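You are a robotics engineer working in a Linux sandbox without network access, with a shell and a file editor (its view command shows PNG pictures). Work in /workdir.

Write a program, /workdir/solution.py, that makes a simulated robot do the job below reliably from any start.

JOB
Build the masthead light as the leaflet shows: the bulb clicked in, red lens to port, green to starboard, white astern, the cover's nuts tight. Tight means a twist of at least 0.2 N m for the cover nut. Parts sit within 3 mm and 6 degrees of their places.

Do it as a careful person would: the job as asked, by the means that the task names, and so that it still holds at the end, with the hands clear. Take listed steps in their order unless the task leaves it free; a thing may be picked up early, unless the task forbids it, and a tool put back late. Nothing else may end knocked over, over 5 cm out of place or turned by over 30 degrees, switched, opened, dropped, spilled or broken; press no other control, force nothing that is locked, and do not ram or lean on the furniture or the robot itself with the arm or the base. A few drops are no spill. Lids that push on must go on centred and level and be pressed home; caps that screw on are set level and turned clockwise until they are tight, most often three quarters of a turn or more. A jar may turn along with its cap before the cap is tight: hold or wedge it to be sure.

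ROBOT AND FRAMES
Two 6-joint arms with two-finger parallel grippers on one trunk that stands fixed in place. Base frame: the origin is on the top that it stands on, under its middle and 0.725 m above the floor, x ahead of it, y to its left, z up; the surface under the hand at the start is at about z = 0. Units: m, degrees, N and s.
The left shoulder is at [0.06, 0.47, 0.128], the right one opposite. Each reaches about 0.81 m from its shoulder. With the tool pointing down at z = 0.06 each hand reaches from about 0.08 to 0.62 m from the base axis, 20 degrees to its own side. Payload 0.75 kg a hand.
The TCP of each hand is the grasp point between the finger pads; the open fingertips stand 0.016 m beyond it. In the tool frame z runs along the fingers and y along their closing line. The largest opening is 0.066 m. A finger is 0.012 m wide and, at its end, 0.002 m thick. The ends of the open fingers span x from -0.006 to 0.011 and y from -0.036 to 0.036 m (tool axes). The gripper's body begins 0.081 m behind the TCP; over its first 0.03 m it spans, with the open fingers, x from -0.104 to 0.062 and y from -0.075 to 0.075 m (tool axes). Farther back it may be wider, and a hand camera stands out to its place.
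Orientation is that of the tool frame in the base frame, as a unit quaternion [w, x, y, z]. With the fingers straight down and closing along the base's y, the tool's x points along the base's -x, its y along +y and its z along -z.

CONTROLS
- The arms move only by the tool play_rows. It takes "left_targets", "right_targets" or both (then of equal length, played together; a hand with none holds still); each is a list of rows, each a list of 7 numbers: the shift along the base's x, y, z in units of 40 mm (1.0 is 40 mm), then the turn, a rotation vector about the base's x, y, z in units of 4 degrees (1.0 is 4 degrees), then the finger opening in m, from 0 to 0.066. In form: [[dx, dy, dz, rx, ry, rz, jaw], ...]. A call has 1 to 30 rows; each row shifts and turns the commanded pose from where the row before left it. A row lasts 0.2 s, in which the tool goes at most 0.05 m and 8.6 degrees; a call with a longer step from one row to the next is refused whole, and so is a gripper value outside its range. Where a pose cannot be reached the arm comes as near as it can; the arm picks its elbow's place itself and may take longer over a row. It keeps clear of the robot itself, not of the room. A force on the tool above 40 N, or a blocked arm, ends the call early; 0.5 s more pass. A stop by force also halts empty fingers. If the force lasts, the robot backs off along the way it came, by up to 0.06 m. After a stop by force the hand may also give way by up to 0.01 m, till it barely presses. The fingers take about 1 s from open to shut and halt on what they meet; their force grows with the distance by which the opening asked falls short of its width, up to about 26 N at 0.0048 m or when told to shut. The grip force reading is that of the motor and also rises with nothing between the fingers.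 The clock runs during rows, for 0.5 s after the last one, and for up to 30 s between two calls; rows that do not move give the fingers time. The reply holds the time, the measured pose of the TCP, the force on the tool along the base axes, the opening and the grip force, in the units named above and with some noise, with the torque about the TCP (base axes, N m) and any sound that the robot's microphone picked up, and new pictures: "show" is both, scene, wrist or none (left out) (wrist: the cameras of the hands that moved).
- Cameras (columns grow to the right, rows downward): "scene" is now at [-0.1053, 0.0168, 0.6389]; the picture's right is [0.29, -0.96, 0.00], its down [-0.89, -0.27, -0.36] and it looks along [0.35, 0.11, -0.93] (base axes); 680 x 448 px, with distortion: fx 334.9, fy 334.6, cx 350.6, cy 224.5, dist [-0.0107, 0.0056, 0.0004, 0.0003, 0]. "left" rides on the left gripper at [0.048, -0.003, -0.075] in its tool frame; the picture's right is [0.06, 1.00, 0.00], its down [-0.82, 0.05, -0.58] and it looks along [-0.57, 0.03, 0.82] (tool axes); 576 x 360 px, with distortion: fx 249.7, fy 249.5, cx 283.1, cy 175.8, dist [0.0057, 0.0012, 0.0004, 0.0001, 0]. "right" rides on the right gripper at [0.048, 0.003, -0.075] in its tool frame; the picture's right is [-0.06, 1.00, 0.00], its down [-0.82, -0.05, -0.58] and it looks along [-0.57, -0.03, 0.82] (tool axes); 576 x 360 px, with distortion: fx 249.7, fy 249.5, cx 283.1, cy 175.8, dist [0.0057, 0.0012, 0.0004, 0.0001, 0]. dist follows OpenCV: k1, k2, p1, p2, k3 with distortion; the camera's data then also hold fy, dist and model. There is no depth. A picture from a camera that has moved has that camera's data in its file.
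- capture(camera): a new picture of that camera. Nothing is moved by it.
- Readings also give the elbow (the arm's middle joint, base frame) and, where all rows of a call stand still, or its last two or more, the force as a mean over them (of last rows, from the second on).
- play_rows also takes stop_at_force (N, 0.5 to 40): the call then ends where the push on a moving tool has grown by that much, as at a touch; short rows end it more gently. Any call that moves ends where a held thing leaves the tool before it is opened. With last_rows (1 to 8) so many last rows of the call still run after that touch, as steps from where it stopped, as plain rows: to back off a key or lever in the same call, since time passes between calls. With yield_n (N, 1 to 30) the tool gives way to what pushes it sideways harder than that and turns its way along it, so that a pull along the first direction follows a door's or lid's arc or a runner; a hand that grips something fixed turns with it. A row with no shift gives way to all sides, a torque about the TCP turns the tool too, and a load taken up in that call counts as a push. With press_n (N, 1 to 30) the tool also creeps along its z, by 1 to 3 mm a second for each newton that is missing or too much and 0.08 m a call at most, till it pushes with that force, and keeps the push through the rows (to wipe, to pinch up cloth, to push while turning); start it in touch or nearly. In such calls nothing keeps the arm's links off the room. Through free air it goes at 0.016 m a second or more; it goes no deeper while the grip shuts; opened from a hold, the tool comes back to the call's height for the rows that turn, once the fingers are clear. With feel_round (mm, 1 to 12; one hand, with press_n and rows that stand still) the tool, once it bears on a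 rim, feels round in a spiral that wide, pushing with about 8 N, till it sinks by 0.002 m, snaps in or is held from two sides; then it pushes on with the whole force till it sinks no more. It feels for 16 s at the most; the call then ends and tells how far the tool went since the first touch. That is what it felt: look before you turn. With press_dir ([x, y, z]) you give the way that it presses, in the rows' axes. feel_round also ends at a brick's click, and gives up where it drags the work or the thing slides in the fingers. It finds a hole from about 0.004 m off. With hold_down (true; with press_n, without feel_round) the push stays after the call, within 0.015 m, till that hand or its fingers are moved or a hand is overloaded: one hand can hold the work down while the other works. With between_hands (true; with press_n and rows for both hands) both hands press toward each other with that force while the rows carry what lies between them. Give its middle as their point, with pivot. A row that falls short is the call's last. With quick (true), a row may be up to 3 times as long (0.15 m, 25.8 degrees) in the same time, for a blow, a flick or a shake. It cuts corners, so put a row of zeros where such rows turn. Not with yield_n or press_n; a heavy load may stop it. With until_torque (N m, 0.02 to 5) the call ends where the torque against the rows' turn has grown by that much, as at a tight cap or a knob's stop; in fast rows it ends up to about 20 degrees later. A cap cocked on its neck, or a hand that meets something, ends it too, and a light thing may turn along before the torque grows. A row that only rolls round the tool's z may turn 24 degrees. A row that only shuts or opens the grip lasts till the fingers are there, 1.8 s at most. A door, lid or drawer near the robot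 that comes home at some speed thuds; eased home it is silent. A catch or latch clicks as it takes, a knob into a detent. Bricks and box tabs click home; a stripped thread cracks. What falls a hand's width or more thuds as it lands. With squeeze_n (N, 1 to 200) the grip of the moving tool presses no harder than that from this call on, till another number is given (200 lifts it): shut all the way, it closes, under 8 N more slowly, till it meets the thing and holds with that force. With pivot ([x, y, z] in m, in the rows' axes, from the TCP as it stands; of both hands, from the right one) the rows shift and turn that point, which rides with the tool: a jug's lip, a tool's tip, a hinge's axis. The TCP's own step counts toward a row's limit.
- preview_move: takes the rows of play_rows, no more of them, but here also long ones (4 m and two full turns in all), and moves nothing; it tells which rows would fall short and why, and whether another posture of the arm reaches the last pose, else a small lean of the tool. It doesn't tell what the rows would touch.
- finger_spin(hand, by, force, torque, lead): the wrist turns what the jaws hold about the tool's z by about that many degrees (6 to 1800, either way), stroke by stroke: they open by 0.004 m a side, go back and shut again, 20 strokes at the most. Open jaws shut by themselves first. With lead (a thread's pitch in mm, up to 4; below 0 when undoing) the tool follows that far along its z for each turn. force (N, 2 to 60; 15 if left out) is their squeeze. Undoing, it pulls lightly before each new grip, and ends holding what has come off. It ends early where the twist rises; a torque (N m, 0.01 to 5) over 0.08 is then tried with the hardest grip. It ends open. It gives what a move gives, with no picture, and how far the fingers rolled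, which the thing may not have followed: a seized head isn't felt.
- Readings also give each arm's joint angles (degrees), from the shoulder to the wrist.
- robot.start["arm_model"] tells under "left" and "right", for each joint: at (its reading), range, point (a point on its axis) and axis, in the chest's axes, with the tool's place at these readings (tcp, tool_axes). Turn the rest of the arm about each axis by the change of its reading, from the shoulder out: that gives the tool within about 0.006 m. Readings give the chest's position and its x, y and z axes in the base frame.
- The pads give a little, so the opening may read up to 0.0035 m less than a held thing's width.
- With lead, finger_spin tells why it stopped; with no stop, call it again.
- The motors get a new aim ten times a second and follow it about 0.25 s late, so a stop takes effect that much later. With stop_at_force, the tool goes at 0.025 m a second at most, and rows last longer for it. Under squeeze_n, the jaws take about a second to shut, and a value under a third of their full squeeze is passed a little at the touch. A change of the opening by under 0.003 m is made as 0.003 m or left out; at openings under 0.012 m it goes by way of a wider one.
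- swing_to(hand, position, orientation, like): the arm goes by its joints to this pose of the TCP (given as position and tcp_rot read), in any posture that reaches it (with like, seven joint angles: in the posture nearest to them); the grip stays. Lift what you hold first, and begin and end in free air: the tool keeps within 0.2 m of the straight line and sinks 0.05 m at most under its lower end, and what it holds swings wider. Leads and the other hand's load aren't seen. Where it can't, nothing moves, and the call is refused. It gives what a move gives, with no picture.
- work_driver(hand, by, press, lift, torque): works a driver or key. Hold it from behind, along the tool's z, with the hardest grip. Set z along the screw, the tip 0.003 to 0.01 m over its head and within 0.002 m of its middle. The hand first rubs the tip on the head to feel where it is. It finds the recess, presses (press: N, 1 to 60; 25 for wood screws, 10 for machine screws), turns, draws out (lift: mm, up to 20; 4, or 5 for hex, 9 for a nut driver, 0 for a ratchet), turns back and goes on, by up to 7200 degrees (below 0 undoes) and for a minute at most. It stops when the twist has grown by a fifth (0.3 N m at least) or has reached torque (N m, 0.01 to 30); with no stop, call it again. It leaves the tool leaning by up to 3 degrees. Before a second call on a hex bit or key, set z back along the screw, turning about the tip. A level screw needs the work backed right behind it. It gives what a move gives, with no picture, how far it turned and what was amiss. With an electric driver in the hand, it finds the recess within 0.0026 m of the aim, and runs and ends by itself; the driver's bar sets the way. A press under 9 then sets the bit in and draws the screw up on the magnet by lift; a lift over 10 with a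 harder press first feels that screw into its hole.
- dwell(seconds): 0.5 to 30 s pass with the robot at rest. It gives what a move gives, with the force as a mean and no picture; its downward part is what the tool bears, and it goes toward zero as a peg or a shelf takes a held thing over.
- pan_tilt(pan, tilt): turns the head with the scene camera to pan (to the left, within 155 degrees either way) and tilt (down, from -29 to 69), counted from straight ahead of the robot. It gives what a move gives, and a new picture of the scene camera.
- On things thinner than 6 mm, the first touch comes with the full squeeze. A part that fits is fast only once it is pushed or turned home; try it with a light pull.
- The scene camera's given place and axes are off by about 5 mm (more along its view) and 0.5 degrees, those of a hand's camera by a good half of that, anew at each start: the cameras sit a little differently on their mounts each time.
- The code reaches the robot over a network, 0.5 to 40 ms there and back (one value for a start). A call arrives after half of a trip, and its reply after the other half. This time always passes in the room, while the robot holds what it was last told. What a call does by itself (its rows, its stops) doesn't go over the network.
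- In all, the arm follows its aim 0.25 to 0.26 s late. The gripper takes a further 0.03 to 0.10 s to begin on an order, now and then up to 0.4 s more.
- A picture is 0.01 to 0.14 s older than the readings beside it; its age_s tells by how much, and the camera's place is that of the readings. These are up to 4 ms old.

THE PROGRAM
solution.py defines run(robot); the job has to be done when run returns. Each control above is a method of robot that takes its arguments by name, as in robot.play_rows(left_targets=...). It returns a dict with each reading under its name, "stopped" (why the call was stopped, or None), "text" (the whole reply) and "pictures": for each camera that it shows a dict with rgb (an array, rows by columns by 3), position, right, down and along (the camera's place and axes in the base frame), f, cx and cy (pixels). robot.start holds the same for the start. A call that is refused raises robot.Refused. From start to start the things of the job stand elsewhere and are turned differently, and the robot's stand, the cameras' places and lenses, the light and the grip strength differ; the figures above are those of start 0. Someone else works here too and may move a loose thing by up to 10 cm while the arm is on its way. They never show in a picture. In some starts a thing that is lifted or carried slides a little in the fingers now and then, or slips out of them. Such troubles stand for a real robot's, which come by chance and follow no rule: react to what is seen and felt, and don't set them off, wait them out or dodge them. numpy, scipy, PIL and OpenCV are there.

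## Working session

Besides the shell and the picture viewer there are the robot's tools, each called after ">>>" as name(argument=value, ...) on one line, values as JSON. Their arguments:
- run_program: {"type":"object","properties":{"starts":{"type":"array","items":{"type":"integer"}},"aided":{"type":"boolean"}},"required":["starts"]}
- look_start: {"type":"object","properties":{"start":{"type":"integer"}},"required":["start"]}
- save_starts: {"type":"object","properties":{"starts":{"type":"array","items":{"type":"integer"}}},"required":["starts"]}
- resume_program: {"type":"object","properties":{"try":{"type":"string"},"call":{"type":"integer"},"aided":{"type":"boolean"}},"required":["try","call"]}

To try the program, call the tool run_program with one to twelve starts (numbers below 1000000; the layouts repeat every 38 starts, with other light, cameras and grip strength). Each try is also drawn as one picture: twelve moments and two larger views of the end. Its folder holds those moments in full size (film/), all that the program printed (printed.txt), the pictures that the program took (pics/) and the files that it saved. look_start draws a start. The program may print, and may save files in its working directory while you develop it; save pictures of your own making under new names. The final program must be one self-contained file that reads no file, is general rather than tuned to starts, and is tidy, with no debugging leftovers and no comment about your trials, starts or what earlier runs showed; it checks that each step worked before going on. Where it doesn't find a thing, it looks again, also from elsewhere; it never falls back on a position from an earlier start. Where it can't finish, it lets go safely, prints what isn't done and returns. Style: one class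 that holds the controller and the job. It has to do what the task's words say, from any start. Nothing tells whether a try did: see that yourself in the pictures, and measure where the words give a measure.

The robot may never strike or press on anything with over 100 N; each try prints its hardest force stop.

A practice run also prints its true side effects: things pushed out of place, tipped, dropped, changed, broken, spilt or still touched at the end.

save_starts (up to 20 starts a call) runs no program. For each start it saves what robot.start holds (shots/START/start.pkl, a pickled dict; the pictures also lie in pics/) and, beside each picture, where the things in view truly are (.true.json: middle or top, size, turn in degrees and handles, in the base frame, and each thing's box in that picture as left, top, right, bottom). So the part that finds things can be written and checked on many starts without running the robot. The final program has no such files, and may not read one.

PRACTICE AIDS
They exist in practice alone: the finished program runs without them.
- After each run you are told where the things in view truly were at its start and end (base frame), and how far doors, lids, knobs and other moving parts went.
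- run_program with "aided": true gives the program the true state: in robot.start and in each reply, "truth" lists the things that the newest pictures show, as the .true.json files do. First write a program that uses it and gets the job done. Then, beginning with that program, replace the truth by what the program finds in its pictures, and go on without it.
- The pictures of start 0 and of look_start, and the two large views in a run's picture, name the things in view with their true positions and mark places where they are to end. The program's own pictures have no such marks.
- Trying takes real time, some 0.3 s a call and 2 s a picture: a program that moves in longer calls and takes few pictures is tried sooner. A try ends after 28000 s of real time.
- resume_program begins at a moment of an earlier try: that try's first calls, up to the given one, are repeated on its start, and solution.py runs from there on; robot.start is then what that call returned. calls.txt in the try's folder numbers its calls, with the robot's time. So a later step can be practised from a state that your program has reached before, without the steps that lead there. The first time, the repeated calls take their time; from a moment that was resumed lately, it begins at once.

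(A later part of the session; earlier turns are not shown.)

```bash
cd /workdir && cat src/f_job.py
```

```text
# ------------------------------------------------------------------- the job

CRUISE = 0.19  # height of the TCP at which any load passes over the light
LOOK = 0.09    # least height of the TCP for a first look at a part
OPEN = 0.066
STROKE = 150 * DEG  # the wrist turns a nut from minus this to plus this


class MastheadLight:
    """The controller of both arms and the job. A mishap raises RuntimeError."""

    def __init__(self, robot):
        self.robot = robot
        self.arms = [make_arm("left"), make_arm("right")]
        self.reply = {}
        self.note(robot.start)
        for arm in self.arms:
            arm.told_camera = inv(forward(arm, arm.joints)) @ self.told_pose(robot.start["pictures"][arm.side])
            arm.camera = arm.told_camera
        self.head = np.eye(4)
        self.light = None
        self.loose, self.fitted, self.phantoms = [], [], []
        self.fixtures = self.hidden = None

    # Readings and pictures

    def note(self, reply):
        self.reply = reply
        for arm in self.arms:
            w, x, y, z = reply[arm.side + "_tcp_rot"]
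            arm.joints = backward(arm, pose(Rotation.from_quat([x, y, z, w]).as_rotvec(),
                                            reply[arm.side + "_position"]))
            arm.width = reply[arm.side + "_grip_width"]

    @staticmethod
    def tool(arm):
        return true_pose(arm, arm.joints)

    @staticmethod
    def told_pose(shot):
        axes = np.array([shot["right"], shot["down"], shot["along"]]).T
        return pose(Rotation.from_matrix(axes).as_rotvec(), shot["position"])

    def capture(self, arm=None):
        """A picture from an arm's camera, or else from the scene camera."""
        camera = arm.side if arm else "scene"
        shot = self.robot.capture(camera=camera)["pictures"][camera]
        picture = Record(arm=arm, image=shot["rgb"].astype(np.float32) + 12, distortion=shot["dist"],
                         focal=np.array([shot["f"], shot["fy"]]), centre=np.array([shot["cx"], shot["cy"]]) - 0.5)
        picture.call = D.calls  #DBG
        if arm:
            picture.joints, picture.width = backward(arm, self.told_pose(shot) @ inv(arm.told_camera)), arm.width
            picture.pose = true_pose(arm, picture.joints) @ arm.camera
        else:
            picture.pose = self.told_pose(shot) @ self.head
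        D.pictures[D.calls] = picture  #DBG
        return picture

    # Motion

    def take_command(self, arm, rise):
        """Raises the hand to a pose that the following rows can count from."""
        arm.command = shift(z=rise) @ forward(arm, arm.joints)
        x, y, z, w = Rotation.from_matrix(arm.command[:3, :3]).as_quat()
        self.note(self.robot.swing_to(hand=arm.side, position=arm.command[:3, 3].tolist(), orientation=[w, x, y, z],
                                      like=self.reply[arm.side + "_joint angles"]))

    def play(self, arm, commands, **options):
        """Commands poses, one a row; tells whether all of them were played."""
        for first in range(0, len(commands), 30):
            chunk = commands[first:first + 30]
            rows = [[*(difference(after, before) / np.repeat([0.04, 4 * DEG], 3)).tolist(), arm.jaw]
                    for before, after in zip([arm.command] + chunk, chunk)]
            self.note(self.robot.play_rows(**{arm.side + "_targets": rows}, **options))
            arm.command = chunk[-1]
            if self.reply["stopped"]:
                arm.command = forward(arm, arm.joints)
                return False
        return True

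    def move(self, arm, goal, step=0.035, push=0.0, **options):
        """Moves in a straight line, aiming past the joints' sag and friction.

        push is a downward force in N.
        """
        start, first = self.tool(arm), arm.joints
        last = joints_for(arm, goal)
        change = last - first
        turn = max(abs(change[5] - change[0]) + abs(change[3]), norm(difference(goal, start)[3:]))
        count = int(max(norm(goal[:3, 3] - start[:3, 3]) / step, turn / (6.5 * DEG))) + 1
        reach = max(REACH, stretch(arm, goal), stretch(arm, start)) + 1e-4
        commands, before = [arm.command], first
        for share in np.arange(1, count + 1) / count:
            tool = true_pose(arm, first + share * change)
            tool[:3, 3] = start[:3, 3] + share * (goal[:3, 3] - start[:3, 3])
            joints = joints_for(arm, within_reach(arm, tool, reach))
            way, before = np.clip((joints - before) * count / (0.08 * DEG), -1, 1), joints
            lever = norm(tool[:2, 3] - arm.shoulder[:2, 3])
            aim = joints - arm.sag + way * PLAY
            aim[1] += lever * ((1.2 * way[1] - 2.0) * DEG + push / 265)
            aim[2] += (lever - apply(about_y(joints[1]), UPPER_ARM)[0]) * push / 227
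            jump = difference(forward(arm, aim), commands[-1])
            pieces = int(max(norm(jump[:3]) / 0.048, norm(jump[3:]) / (8.3 * DEG))) + 1
            for _ in range(pieces):
                place = commands[-1][:3, 3]
                commands.append(shift(*place) @ nudge(jump / pieces) @ shift(*-place) @ commands[-1])
        if not self.play(arm, commands[1:] + commands[-1:], **options):
            raise RuntimeError(self.reply["stopped"])

    def trim(self, arm, goal, push=0.0):
        """Makes one small step toward a goal; returns by how much the joints missed it."""
        joints = arm.joints + correction(arm, goal)[0]
        self.move(arm, true_pose(arm, joints), push=push)
        return arm.joints - joints

    def settle(self, arm, goal, slack=1.3, step=0.035):
        """Moves to a pose in free air, learning the joints' sag on the way.

        Tells whether it came within slack times the tolerance.
        """
        self.move(arm, goal, step)
        error = arm.joints - joints_for(arm, goal)
        for attempt in range(9):
            arm.sag = np.clip(arm.sag + error * max(0.7 - 0.15 * attempt, 0.35), SAG - SAG_RANGE, SAG + SAG_RANGE)
            step, miss = correction(arm, goal)
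            if miss < slack or not step.any():
                break
            error = self.trim(arm, goal)
        say('settle', attempt, difference(goal, self.tool(arm)) / UNIT, 'sag', arm.sag / DEG)  #DBG
        return miss < 4 * slack

    def set_jaw(self, arm, jaw):
        arm.jaw = jaw
        self.play(arm, [arm.command] * 3)

    def above(self, arm, tool, height):
        return within_reach(arm, shift(z=max(height - tool[2, 3], 0)) @ tool)

    def rise(self, arm, height=CRUISE):
        if self.tool(arm)[2, 3] < height - 0.025:
            self.move(arm, within_reach(arm, shift(z=0.022) @ self.tool(arm), 0.604), 0.012)
            self.move(arm, self.above(arm, self.tool(arm), height))

    def travel(self, arm, goal, height=CRUISE):
        """Goes up, across and down to a pose; the hand turns well clear of the post."""
        self.rise(arm, height)
        arm.sag = SAG
        over = self.above(arm, goal, height)
        for end in (self.tool(arm), over):
            if norm(end[:2, 3]) < 0.16:
                self.move(arm, within_reach(arm, shift(0.16 - end[0, 3]) @ end))
        self.move(arm, over)
        if goal[2, 3] < height:
            self.move(arm, within_reach(arm, goal))

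    def park(self, arm):
        home = pointing_down(arm, (0.3, arm.shoulder[1, 3], 0.28))
        if norm(difference(home, self.tool(arm))[:3]) > 0.03:
            self.travel(arm, home)

    # Finding things

    def find_light(self):
        for pan, head_tilt in ((5, 63), (25, 55), (-20, 55)):
            self.note(self.robot.pan_tilt(pan=pan, tilt=head_tilt))
            found = detect(make_plan(self.capture()), LIGHT, 0.4)
            if found:
                return found[0]
        raise RuntimeError("the light's base is not in sight")

    def calibrate(self, arm, place):
        """Calibrates an arm with pictures from over a place and from nearer by."""
        scene = self.capture()
        scene_doubt = doubts(0.5, 0.05) if any(other.calibrated for other in self.arms) else doubts(7, 0.7)
        nearer = arm.shoulder[:2, 3] + arc(0.32, bearing_of(arm, place))[0]
        pictures = []
        self.set_jaw(arm, OPEN)
        for twist in (0, 12, -12):
            views = [(nearer, 0.15, roll, lean)
                     for roll, lean in ((100, -22), (100, 18), (0, 18), (0, -22), (-100, -22), (-100, 18))]
            views += [(place, 0.17, roll, 0) for roll in range(-150, 151, 60)]
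            for spot, height, roll, lean in views:
                goal = pointing_down(arm, (*spot, height), (roll + twist) * DEG, lean * DEG)
                self.travel(arm, goal, height if pictures else CRUISE)
                pictures.append(self.capture(arm))
            if calibrate(arm, pictures, scene, scene_doubt, self.light):
                arm.calibrated = True
                return pictures, scene
        raise RuntimeError(f"the {arm.side} arm could not be calibrated")

    def prepare(self):
        """Finds the light, chooses the arm that builds and measures the light with it."""
        for arm in self.arms:
            self.take_command(arm, 0.005)
            self.park(arm)
        self.light = self.find_light()
        self.arms.sort(key=lambda arm: norm(self.light.spot - arm.shoulder[:2, 3]))
        told = self.told_pose(self.reply["pictures"]["scene"])
        pictures, scene = self.calibrate(self.arms[0], self.light.spot)
        self.head = inv(told) @ scene.pose
        self.light = locate(make_plan(scene), LIGHT, self.light.spot, 0.03)
        self.light.pose, support = measure(pictures[-6:], LIGHT, self.light.pose, self.light.pose, doubts(3, 0))
        say('light', support, P(self.light.pose))  #DBG
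        if support < 0.4:
            raise RuntimeError("the light's base could not be measured")

    def take_stock(self, picture):
        """Updates the loose parts from a picture; those that it cannot show are kept."""
        plan = make_plan(picture)
        robot = robot_heights(self.arms)

        def hide(parts):
            for part in parts:
                plan.seen &= distance_to(silhouette(picture, part)) > CELL

        hide([self.light] + self.fitted)
        for kind in (COVER, RED, GREEN, BULB, WHITE, NUT):
            wanted = sum(step[0] is kind for step in STEPS[len(self.fitted):])
            found = [part for part in (detect(plan, kind, 0.5) if wanted else [])
                     if not any(other.kind is kind and norm(other.spot - part.spot) < 0.01 for other in self.phantoms)]
            found += [old for old in self.loose if old.kind is kind and plan.seen[silhouette(picture, old)].mean() < 0.9
                      and all(norm(old.spot - part.spot) > 0.02 for part in found)]
            found = sorted(found, key=lambda part: -part.score)
            if wanted: say('stock', kind.name, [(round(float(f.score), 2), f.rest, (f.spot / MM).round().tolist()) for f in found])  #DBG
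            self.loose = [part for part in self.loose if part.kind is not kind] + found[:wanted]
            hide(found[:wanted])
            if kind is GREEN:
                fixtures = np.maximum(robot, furniture_heights(plan, self.light))
                plan.seen &= distance_to(fixtures > 0) > 2 * CELL
        if not picture.arm:
            self.fixtures, self.hidden = fixtures, ~plan.seen

    def find(self, kind):
        """The loose parts of a kind, seen by the scene camera or else by the hands."""
        for arm in self.arms:
            self.park(arm)
        self.take_stock(self.capture())
        x, y = self.light.spot
        for spot in ((x + 0.09, y + 0.08), (x + 0.06, y - 0.03), (x - 0.1, y), (0.3, 0.45), (0.48, 0.4),
                     (0.14, 0.22), (0.42, -0.14), (0.3, -0.3), (0.16, -0.14)):
            if any(part.kind is kind for part in self.loose):
                break
            arm = min(self.arms, key=lambda arm: norm(spot - arm.shoulder[:2, 3]))
            self.call_up(arm)
            self.set_jaw(arm, OPEN)
            self.travel(arm, within_reach(arm, pointing_down(arm, (*spot, 0.24))))
            self.take_stock(self.capture(arm))
        found = [part for part in self.loose if part.kind is kind]
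        if not found:
            self.phantoms.clear()
            raise RuntimeError(f"no {kind.name} is in sight")
        return found

    def call_up(self, arm):
        """Gets the other arm out of the way and this one calibrated."""
        for other in self.arms:
            if other is not arm:
                self.park(other)
        if not arm.calibrated:
            self.calibrate(arm, (0.28, 0.15 * arm.shoulder[1, 3]))

    def inspect(self, arm, part):
        """Measures a part on the table from close by; tells whether it is as expected."""
        picture = self.capture(arm)
        seen = locate(make_plan(picture), part.kind, part.spot, 0.02)
        fits = [(*measure([picture], part.kind, guess.pose, shift(*guess.spot),
                               doubts((3, 3, 0), (0, 0, 5 if guess.rest else 0))), guess.rest)
                for guess in (seen, part)]
        seen.pose, support, seen.rest = max(fits, key=lambda entry: entry[1])
        say('inspect', part.kind.name, 'score %.2f support %.2f rest' % (seen.score, support), seen.rest, P(seen.pose), truth(seen))  #DBG
        if seen.score < 0.35 or support < 0.4:
            self.loose = [other for other in self.loose if other is not part]
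            self.phantoms.append(part)
            raise RuntimeError(f"the {part.kind.name} is not where it was seen")
        moved = difference(seen.pose, part.pose)
        vars(part).update(vars(seen))
        return norm(moved[:3]) < 0.008 and norm(moved[3:]) < 15 * DEG

    # Carrying

    def plan(self, part, seat):
        others = [other for other in self.loose if other is not part]
        heights = with_parts(self.fixtures, [self.light] + self.fitted + others)
        room = distance_to((heights > 0) | (self.hidden & (from_point(*part.spot) > 2 * part.kind.radius)))
        free = (room > part.kind.radius + 0.012) & (GRID[..., 0] > 0.08)
        crowding = 3 * np.maximum(part.kind.radius + 0.035 - room, 0)
        side = np.sign(self.arms[0].shoulder[1, 3])
        spots = [GRID[free][np.argmin((from_point(x, side * y) + crowding)[free]), :2]
                 for x, y in ((0.14, 0.02), (0.16, -0.06), (0.18, 0.2), (0.36, 0.32)) if free.any()]
        return plan_leg(self.arms, part, seat, heights, spots)

    def pick(self, kind, seat):
        """Takes up a part for the next leg of its way; returns that leg."""
        leg = min((self.plan(part, seat) for part in self.find(kind)), key=lambda leg: leg.cost - 5 * leg.part.score)
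        for _ in range(4):
            say('leg', kind.name, leg.arm.side, 'cost %.2f' % leg.cost, 'grasp', P(leg.part.pose @ leg.grasp), 'stop', P(leg.stop))  #DBG
            if np.isinf(leg.cost):
                self.phantoms.append(leg.part)
                break
            arm, part = leg.arm, leg.part
            self.call_up(arm)
            arm.jaw = kind.opening
            self.travel(arm, self.above(arm, part.pose @ leg.grasp, LOOK))
            if self.inspect(arm, part):
                self.settle(arm, within_reach(arm, shift(z=0.027) @ part.pose @ leg.grasp, 0.604), 0.8 * MM, 3)
                if self.inspect(arm, part):
                    self.grip(arm, part, leg.grasp)
                    return leg
            leg = self.plan(part, seat)
        raise RuntimeError(f"the {kind.name} cannot be gripped where it is")

    def grip(self, arm, part, grasp):
        self.move(arm, part.pose @ grasp, 0.005, stop_at_force=20)
        self.settle(arm, part.pose @ grasp, step=0.003)
        self.set_jaw(arm, 0.0)
        part.held = inv(self.tool(arm)) @ part.pose
        say('grip', arm.width, difference(part.held, inv(grasp)) / UNIT)  #DBG
        arm.load = part
        self.loose = [other for other in self.loose if other is not part]
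        self.check_grip(arm)

    def check_grip(self, arm):
        if abs(arm.width - arm.load.kind.width) > 0.0025:
            raise RuntimeError(f"the {arm.load.kind.name} is not in the fingers")

    def look_at_load(self, arm):
        """Measures how the part sits in the fingers, where it may have slid."""
        self.check_grip(arm)
        part, picture = arm.load, self.capture(arm)
        tool = picture.pose @ inv(arm.camera)
        where, support = measure([picture], part.kind, tool @ part.held, tool @ shift(z=0.008), doubts((1.5, 0.8, 2), (0.7, 5, 1)))
        say('load support %.2f' % support, difference(inv(tool) @ where, part.held) / UNIT, P(where), truth(Record(kind=part.kind, pose=where)))  #DBG
        part.held = inv(tool) @ where

    def release(self, arm, opening):
        self.set_jaw(arm, opening)
        arm.load = None

    def put_down(self, arm, where):
        part = arm.load
        self.travel(arm, self.above(arm, where @ inv(part.held), LOOK))
        self.look_at_load(arm)
        tool = where @ inv(part.held)
        self.settle(arm, within_reach(arm, shift(z=0.006) @ tool, 0.604), MM, 3, 0.02)
        self.move(arm, tool, 0.003, push=1.5)
        say('put', difference(self.tool(arm), tool) / UNIT)  #DBG
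        self.release(arm, part.kind.opening)
        part.pose, part.spot = where, where[:2, 3]
        self.loose.append(part)

    # Fitting

    def lower(self, arm, tool, height, floor=0.0):
        """Lowers the load toward a pose till it is stopped; returns the height left."""
        for level in np.linspace(height, floor, int((height - floor) / 0.004) + 2)[1:]:
            self.move(arm, shift(z=level) @ tool, 0.003)
            say('  lower', difference(self.tool(arm), tool) / UNIT, 'want %.1f' % (level / MM), self.reply[arm.side + '_ft_force'], self.reply.get('heard', ''))  #DBG
            if self.tool(arm)[2, 3] - tool[2, 3] > level + 0.004:
                break
        else:
            self.move(arm, shift(z=floor - MM) @ tool, push=2.5)
            say('  pushed', difference(self.tool(arm), tool) / UNIT, self.reply[arm.side + '_ft_force'], self.reply.get('heard', ''))  #DBG
        return self.tool(arm)[2, 3] - tool[2, 3]

    def insert(self, arm, seat, floor, slack):
        """Brings the load down to floor over its seat, trying around it if it is stopped."""
        part = arm.load
        self.travel(arm, self.above(arm, seat @ inv(part.held), CRUISE))
        self.look_at_load(arm)
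        self.settle(arm, within_reach(arm, shift(z=0.122 - seat[2, 3]) @ seat @ inv(part.held), 0.603), 0.6 * MM, 4, 0.015)
        for offset in np.r_[np.zeros((2, 2)), arc(1.2 * MM, around(6)), arc(2.2 * MM, around(6) + 0.5)]:
            self.look_at_load(arm)
            tool = shift(*offset) @ seat @ inv(part.held)
            self.settle(arm, within_reach(arm, shift(z=part.kind.entry) @ tool, 0.605), 0.35 * MM, 6, 0.006)
            if self.lower(arm, tool, part.kind.entry, floor) < floor + slack:
                return tool
            self.move(arm, within_reach(arm, shift(z=0.006) @ self.tool(arm), 0.605))
        raise RuntimeError(f"the {part.kind.name} does not go in")

    def press_home(self, arm, tool):
        """Presses down harder and harder; tells whether something clicked."""
        for force in range(8, 30, 3):
            self.move(arm, shift(z=self.tool(arm)[2, 3] - tool[2, 3] - MM) @ tool, push=force)
            say('  press', force, difference(self.tool(arm), tool) / UNIT, self.reply[arm.side + '_ft_force'], self.reply.get('heard', ''))  #DBG
            if self.reply.get("heard"):
                self.move(arm, shift(z=self.tool(arm)[2, 3] - tool[2, 3]) @ tool)
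                return True
        return False

    def roll(self, arm, angle, rate=23 * DEG, **options):
        """Turns the wrist to an angle, clockwise seen from above."""
        turn = angle - arm.signs[5] * arm.joints[5]
        shares = np.linspace(0, 1, int(abs(turn) / rate) + 2)[1:]
        return self.play(arm, [arm.command @ about_z(share * turn) for share in np.r_[shares, 1]], **options)

    def screw(self, arm, seat):
        """Runs the held nut down its stud in long strokes, then tightens it."""
        height, turned = arm.load.held[2, 3], 0.0
        while turned < 9 * 2 * np.pi:
            before = arm.joints[5]
            free = self.roll(arm, STROKE, until_torque=0.08)
            turned += abs(arm.joints[5] - before)
            say('  stroke %.0f' % (turned / DEG), (self.tool(arm)[:3, 3] - seat[:3, 3]) / MM, self.reply[arm.side + '_ft_torque'], arm.width, self.reply['stopped'], truth(Record(kind=NUT, pose=seat)))  #DBG
            self.release(arm, 0.034)
            self.roll(arm, -STROKE if free else 0)
            left = max(0.006 - turned / (2 * np.pi) * MM, 0) if free else 0
            self.settle(arm, pointing_down(arm, seat[:3, 3] + (height + left) * UP, -STROKE if free else 0), 0.5 * MM, 4)
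            if not free:
                break
            self.set_jaw(arm, 0.0)
        self.note(self.robot.finger_spin(hand=arm.side, by=200, force=30, torque=0.3, lead=1.0))
        say('  spin', self.reply['text'].split('head pan')[1], (self.tool(arm)[:3, 3] - seat[:3, 3]) / MM, truth(Record(kind=NUT, pose=seat)))  #DBG
        arm.jaw = NUT.opening
        self.take_command(arm, 0.02)

    def fit_part(self, kind, seat):
        arm = self.arms[0]
        if kind.round:
            aligned = pointing_down(arm, seat[:3, 3], -STROKE if kind is NUT else 0) @ arm.load.held
            seat = shift(*seat[:3, 3]) @ about_z(np.arctan2(aligned[1, 0], aligned[0, 0]))
        if kind is BULB:
            self.press_home(arm, self.insert(arm, seat, 0.003, 0.006))
        elif kind is NUT:
            self.insert(arm, seat, 0.006, 0.0028)
            self.screw(arm, seat)
        else:
            self.insert(arm, seat, 0.0, 0.0035)
        self.release(arm, kind.width + 0.012)
        self.rise(arm, 0.16)
        self.set_jaw(arm, 0.05)
        where, support = measure([self.capture(arm)], kind, seat, seat, doubts(2, 2), 5)
        say('seated support %.2f' % support, difference(where, seat) / UNIT, truth(Record(kind=kind, pose=where)))  #DBG
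        self.fitted.append(Record(kind=kind, pose=seat))

    def recover(self, arm):
        """After a mishap: empties the hand and lifts it clear."""
        if arm.load:
            self.release(arm, arm.load.kind.opening)
        self.rise(arm)

    def do_step(self, kind, seat):
        for _ in range(8):
            try:
                leg = self.pick(kind, seat)
                if leg.stop is None:
                    return self.fit_part(kind, seat)
                self.put_down(leg.arm, leg.stop)
            except RuntimeError as mishap:
                print(f"{kind.name}: {mishap}")
                mishaps(mishap)  #DBG
                for arm in self.arms:
                    self.recover(arm)
        raise RuntimeError(f"the {kind.name} could not be fitted")

    def run(self):
        try:
            self.prepare()
            for kind, seat in STEPS:
                self.do_step(kind, self.light.pose @ seat)
            print("The masthead light is built.")
        except (RuntimeError, self.robot.Refused) as reason:
            print(f"Stopped: {reason}. Not done:", ", ".join(kind.name for kind, _ in STEPS[len(self.fitted):]))
        for arm in self.arms:
            self.park(arm)


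def run(robot):
    MastheadLight(robot).run()
```

```bash
cd /workdir && cat dev/dbg.py dev/x3.py; for f in tools/ed.py tools/tr.sh tools/rv.py tools/refit.py tools/t_plan.py tools/jm.py tools/old.py tools/lib.py; do echo "#### $f"; cat $f; done; ls runs shots | head -80
```

```text
# ---- development only
import pickle, time, traceback
np.set_printoptions(precision=2, suppress=True, linewidth=250)
UNIT = np.repeat([MM, DEG], 3)
D = Record(calls=0, reply={}, lines=[], fits=[], log=[], job=None, clock=0, truth=[], pictures={})
def slim(p): return {k: (Record(camera=v.camera, side=v.side) if k == 'arm' and v else v) for k, v in vars(p).items() if k != 'image'}
def P(T):
    if T is None: return None
    return '(%.1f %.1f %.1f y%.1f t%.1f)' % (*T[:3, 3] / MM, np.arctan2(T[1, 0], T[0, 0]) / DEG, tilt(T) / DEG)
def say(*a):
    D.lines.append('%4d %5.0f ' % (D.calls, D.clock) + ' '.join(str(x) for x in a))
    with open('trace.txt', 'a') as f: f.write(D.lines[-1] + '\n')
def truth(part):
    c = [t for t in D.truth if t['name'].endswith(part.kind.name)]
    if not c: return 'T none'
    t = min(c, key=lambda t: norm(np.array(t['centre']) - part.pose[:3, 3]))
    return 'T %s y%s t%s foot %s' % ([round(v * 1e3) for v in t['centre']], t['yaw'], t['tilt'], t['foot_top_z'][0])
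def show(pictures, kind, where, result, pivot, doubt, span):
    D.fits.append(dict(call=D.calls, kind=kind.name, where=where, result=result, pivot=pivot, doubt=doubt, span=span, truth=D.truth,
                       pictures=[slim(p) for p in pictures]))
MAX_MISHAPS = 2
def mishaps(m):
    say('MISHAP', m); D.bad = getattr(D, 'bad', 0) + 1
    if D.bad >= MAX_MISHAPS: raise KeyError('enough')
class Spy:
    def __init__(self, robot): self.r = robot; self.start = robot.start; self.Refused = robot.Refused
    def __getattr__(self, name):
        def call(**kw):
            r = getattr(self.r, name)(**kw); D.calls += 1; D.clock = r.get('clock', D.clock); D.truth = r.get('truth', [])
            D.log.append((name, kw, {k: ({c: {a: b for a, b in p.items() if a != 'rgb'} for c, p in v.items()} if k == 'pictures' else v) for k, v in r.items()}))
            if r.get('heard'): say('HEARD', r['heard'])
            if r.get('stopped') and 'until_torque' not in kw: say('STOPPED', r['stopped'][:150])
            return r
        return call
def run(robot):
    job = MastheadLight(Spy(robot))
    try: job.run()
    except Exception as e: say(traceback.format_exc()[-1500:] if "enough" not in str(e) else "enough"); print(repr(e)[:100])
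    finally:
        say('cpu', time.process_time())
        pickle.dump(dict(start=robot.start, log=D.log, fits=D.fits, pics={k: slim(p) for k, p in D.pictures.items()}, light=job.light and job.light.pose, head=job.head,
                         arms=[{k: v for k, v in vars(a).items() if k != 'load'} for a in job.arms]), open('dbg.pkl', 'wb'))

def experiment(self):
    arm=self.arms[0]
    self.take_command(arm,0.005); self.park(arm)
    def rows(rs):
        self.note(self.robot.play_rows(left_targets=[[*map(float,r),.066] for r in rs]))
    def ref():
        u=np.array([0,.25,0,0,0,1.])
        rows([u,u,-u,-u/2,-u/4,-u/4,0*u,0*u]); return self.tool(arm)
    a=ref()
    for i in range(3): b=ref();say('none',difference(b,a)/UNIT);a=b
    for mm,deg in ((.15,.015),(-.3,-.03),(.45,.07),(-.6,-.13)):
        u=np.array([0,mm/40,0,0,0,deg/4])
        rows([u]*30);b=ref();say('one call',30*mm,30*deg,difference(b,a)/UNIT);a=b
        for i in range(20): rows([u])
        b=ref();say('20 calls',20*mm,20*deg,difference(b,a)/UNIT);a=b
MastheadLight.run=experiment
#### tools/ed.py
def sub(f,a,b):
    f='/workdir/'+(f if '/' in f else {'a':'src/a_base.py','b':'src/b_parts.py','c':'src/c_vision.py','d':'src/d_arm.py','e':'src/e_plan.py','f':'src/f_job.py'}[f])
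    s=open(f).read(); assert s.count(a)==1,(a,s.count(a)); open(f,'w').write(s.replace(a,b))
#### tools/tr.sh
#!/bin/bash
# tr.sh RUN [first call [last call]]
grep -v -e ' stock ' -e '^    \[' /workdir/runs/*$1/trace.txt | awk -v a=${2:-0} -v b=${3:-99999} '$1+0>=a && $1+0<=b || $1!~/^[0-9]+$/' | sed 's/  */ /g; s/\[ /[/g' | cut -c1-190
#### tools/rv.py
"""run viewer: python tools/rv.py RUN [first last] -> view/m.png with the edge fits"""
import sys,json,pickle,time,glob,os;sys.path.insert(0,'/workdir/tools')
import lib;S=lib.load();globals().update({k:v for k,v in S.__dict__.items() if k[0]!='_'})
np.set_printoptions(precision=2,suppress=True,linewidth=200)
UNIT=np.repeat([MM,DEG],3)
class Run:
    def __init__(s,name):
        s.dir=sorted(glob.glob(f'/workdir/runs/*{name}'))[-1]
        s.__dict__.update(pickle.load(open(s.dir+'/dbg.pkl','rb')))
        files=[f for f in sorted(glob.glob(s.dir+'/pics/*.png'),key=lambda f:int(os.path.basename(f).split('_')[0])) if not os.path.basename(f).startswith('000')]
        calls=[(i+1,c) for i,e in enumerate(s.log) for c in e[2].get('pictures',{})]
        s.files={i:f for (i,c),f in zip(calls[::-1],files[::-1])}
    def rgb(s,call): return cv2.imread(s.files[call])[...,::-1].copy()
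    def picture(s,d):
        p=Record(**d);p.rgb=s.rgb(d['call']);p.image=p.rgb.astype(np.float32)+12;return p
KINDS={k.name:k for k in (LIGHT,BULB,RED,GREEN,WHITE,COVER,NUT)}
def overlay(p,kind,poses,size=330,label='',gamma=0.6):
    pts=project(p,apply(poses[-1],np.vstack([s.reshape(-1,3) for s in kind.solids])))
    c=(pts.min(0)+pts.max(0))/2;w=min(max(np.ptp(pts,axis=0).max()*1.4,50),400);k=size/w
    M=np.array([[k,0,size/2-k*c[0]],[0,k,size/2-k*c[1]]])
    im=cv2.warpAffine((255*(p.rgb/255)**gamma).astype(np.uint8),M,(size,size),flags=cv2.INTER_CUBIC)
    for T,col in zip(poses[::-1],[(255,0,255),(0,255,255)]):
        for q in [apply(T,outline(kind,apply(inv(T),p.pose[:3,3]))[:,0])]:
            for u,ok in zip(project(p,q)*k+M[:,2],in_sight(p,q)):
                if ok: cv2.circle(im,tuple(int(v) for v in np.round(u*16)),14 if col[0] else 6,col,-1,cv2.LINE_AA,4)
    cv2.putText(im,label,(3,13),0,.42,(0,0,0),3);cv2.putText(im,label,(3,13),0,.42,(255,255,0),1)
    return im
def sheet(ims,cols=4,out='/workdir/view/m.png'):
    ims=ims+[np.zeros_like(ims[0])]*(-len(ims)%cols)
    cv2.imwrite(out,np.vstack([np.hstack(ims[i:i+cols]) for i in range(0,len(ims),cols)])[...,::-1])
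if __name__=='__main__':
    r=Run(sys.argv[1]);a,b=(int(v) for v in (sys.argv[2:4] or (0,9999)))
    ims=[overlay(r.picture(f['pictures'][-1]),KINDS[f['kind']],[f['where'],f['result'][0]],label='%d %s %.2f'%(f['call'],f['kind'],f['result'][1])) for f in r.fits if a<=f['call']<=b and (len(sys.argv)<5 or sys.argv[4] in f['kind'])]
    sheet(ims[:16])
#### tools/refit.py
"""refit.py kind run... : refits logged measurements with the current source"""
import sys;sys.path.insert(0,'/workdir/tools')
from rv import *
def items(name,runs):
    for nm in runs:
        r=Run(nm);done=set()
        for f in r.fits:
            if name in f['kind'] and f['call'] not in done:
                done.add(f['call']);yield nm,f,[r.picture(p) for p in f['pictures']]
if __name__=='__main__':
    ims=[];t=time.time()
    L=list(items(sys.argv[1],sys.argv[2:]))
    for nm,f,P in [L[i] for i in np.unique(np.linspace(0,len(L)-1,30).astype(int))]:
        k=KINDS[f['kind']];T,s=measure(P,k,f['where'],f['pivot'],doubts((1.5,.8,2),(.7,5,1)) if f['pivot'][2,2]<0 else f['doubt']*[1,1,1,1,1,0] if k.round and f['where'][2,2]>.9 else f['doubt'])
        ims.append(overlay(P[-1],k,[T],220,'%s %d %.2f (%.2f)'%(nm[-2:],f['call'],s,f['result'][1])))
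    print((time.time()-t)/len(ims));sheet(ims,6)
#### tools/t_plan.py
import sys,json,pickle,time,os;sys.path.insert(0,'/workdir');sys.path.insert(0,'/workdir/tools')
import solution as S;from solution import *
S.say=lambda *a:None
ims=[]
for s in map(int,sys.argv[1:]):
    st=pickle.load(open(f'shots/{s}/start.pkl','rb'));tr=json.load(open(f'shots/{s}/pics/000_scene.true.json'))['things']
    j=MastheadLight(Record(start=st,capture=lambda camera:st));t0=time.time();p=j.capture();j.light=detect(make_plan(p),LIGHT,.4)[0];j.take_stock(p);o='%d %.1fs'%(s,time.time()-t0);t0=time.time()
    H=with_parts(j.fixtures,[j.light]+j.loose);ims.append(cv2.applyColorMap((np.sqrt(H.clip(0,.3)/.3)*255).astype(np.uint8),cv2.COLORMAP_TURBO).transpose(1,0,2)[::-1,::-1].copy())
    for k,seat in STEPS:
        F=[f for f in j.loose if f.kind is k];o+=' |'+k.name[0]
        if not F:o+=' MISS';continue
        f=F[0];d=min([norm(f.spot-t['centre'][:2]) for t in tr if t['name'].endswith(k.name)]+[1]);leg=j.plan(f,j.light.pose@seat)
        o+=' %.2f%s%s %s%.1f'%(f.score,'L'*f.rest,' FALSE%s'%(f.spot*100).round() if d>.04 else '',leg.arm.side[0],leg.cost)
        l=180-tilt(f.pose@leg.grasp)/DEG
        if l>1:o+='/%.0f'%l
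        j.loose=[x for x in j.loose if x is not f];j.fitted.append(Record(kind=k,pose=j.light.pose@seat))
    print(o,'%.1fs'%(time.time()-t0))
from mont import mont
mont(ims[:6],'view/m.png',3,1)
#### tools/jm.py
import sys;sys.path.insert(0,'/workdir/tools')
from rv import *
def told(x,h):
    w,a,b,c=x[h+'_tcp_rot'];return pose(Rotation.from_quat([a,b,c,w]).as_rotvec(),x[h+'_position'])
def seq(r,h='left'):
    a=make_arm(h);out=[];q0=backward(a,told(r.start,h));C=None
    for i,(n,kw,x) in enumerate(r.log):
        if n=='capture':continue
        q=backward(a,told(x,h))
        if n=='swing_to' and kw['hand']==h:
            w,u,v,z=kw['orientation'];C=pose(Rotation.from_quat([u,v,z,w]).as_rotvec(),kw['position'])
        elif h+'_targets' in kw:
            for row in kw[h+'_targets']:
                p=C[:3,3]+np.array(row[:3])*.04;C=pose(np.array(row[3:6])*4*DEG)@C;C[:3,3]=p
            if x['stopped']: C=told(x,h)
            else: out.append(Record(call=i+1,q=q,q0=q0,c=backward(a,C),lever=norm(told(x,h)[:2,3]-a.shoulder[:2,3]),f=x[h+'_ft_force'],rows=len(kw[h+'_targets']),w=x[h+'_grip_width'],z=x[h+'_position'][2]))
        q0=q
    return out
if __name__=='__main__':
    from PIL import Image,ImageDraw
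    names=sys.argv[1:];W,H=220,220
    im=Image.new('RGB',(W*6,H*len(names)),'white');d=ImageDraw.Draw(im)
    for k,nm in enumerate(names):
        s=seq(Run(nm))
        for j in range(6):
            d.rectangle([j*W,k*H,j*W+W,k*H+H],outline='black')
            sc=40 if j in(1,2) else 150
            for g in np.arange(-2.5,2.6,.5):
                if abs(g*sc)<H/2: d.line([j*W,k*H+H/2-g*sc,j*W+W,k*H+H/2-g*sc],fill='gray' if g==0 else '#ddd')
            for e in s:
                dq=(e.q-e.q0)[j]/DEG
                if abs(dq)<.04: continue
                x=j*W+(e.lever-.15)/.5*W;y=k*H+H/2-np.clip((e.q-e.c)[j]/DEG*sc,-H/2,H/2)
                d.ellipse([x-1.5,y-1.5,x+1.5,y+1.5],fill=('red' if dq>0 else 'blue') if abs(dq)<1.5 else ('orange' if dq>0 else 'cyan'))
    im.save('/workdir/view/m.png')
#### tools/old.py
import sys,json,pickle,time;sys.path.insert(0,'tools')
import lib;S=lib.load();globals().update({k:v for k,v in S.__dict__.items() if k[0]!='_'})
np.set_printoptions(precision=2,suppress=True,linewidth=200)
def pic(p,arm=None):
    T=np.eye(4);T[:3,:3]=Rotation.from_matrix(np.array([p['right'],p['down'],p['along']]).T).as_matrix();T[:3,3]=p['position']
    r=Record(rgb=p['rgb'],image=p['rgb'].astype(np.float32)+12,pose=T,focal=np.array([p['f'],p['fy']]),centre=np.array([p['cx'],p['cy']])-.5,distortion=p['dist'],arm=arm)
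    if arm: r.joints=backward(arm,T@inv(arm.told_camera));r.pose=true_pose(arm,r.joints)@arm.camera
    return r
def tool(r,h):
    T=np.eye(4);w,x,y,z=r[h+'_tcp_rot'];T[:3,:3]=Rotation.from_quat([x,y,z,w]).as_matrix();T[:3,3]=r[h+'_position'];return T
def newarm(s,h='left'):
    st=pickle.load(open(f'shots/{s}/start.pkl','rb'));a=make_arm(h);a.camera=a.told_camera=inv(tool(st,h))@pic(st['pictures'][h]).pose;return a,st
def pics(run,a):
    out=[];w=.066
    for e in pickle.load(open(f'runs/{run}/log.pkl','rb')):
        w=e[1].get(a.side+'_grip_width',w)
        if e[0].startswith('cap') and a.side in e[1]['pictures']: p=pic(e[1]['pictures'][a.side],a);p.width=w;p.tag=e[0];p.truth=e[1].get('truth');out.append(p)
    return out
#### tools/lib.py
import glob,sys,types
def load():
    m=types.ModuleType('sol');exec(compile(''.join(open(f).read() for f in sorted(glob.glob('/workdir/src/*.py'))),'sol','exec'),m.__dict__);return m
runs:
002_start1
004_start0
005_start0
005_start38
006_start0
007_start0
008_start0
009_start0
010_start0
011_start0
011_start1
012_start0
012_start1
012_start2
013_start0
013_start1
013_start2
014_start0
015_start2
016_start2

shots:
0
1
10
11
12
13
14
15
16
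17
18
19
2
20
21
22
23
24
25
26
27
28
29
3
30
31
32
33
34
35
36
37
38
39
4
5
6
7
8
9
```

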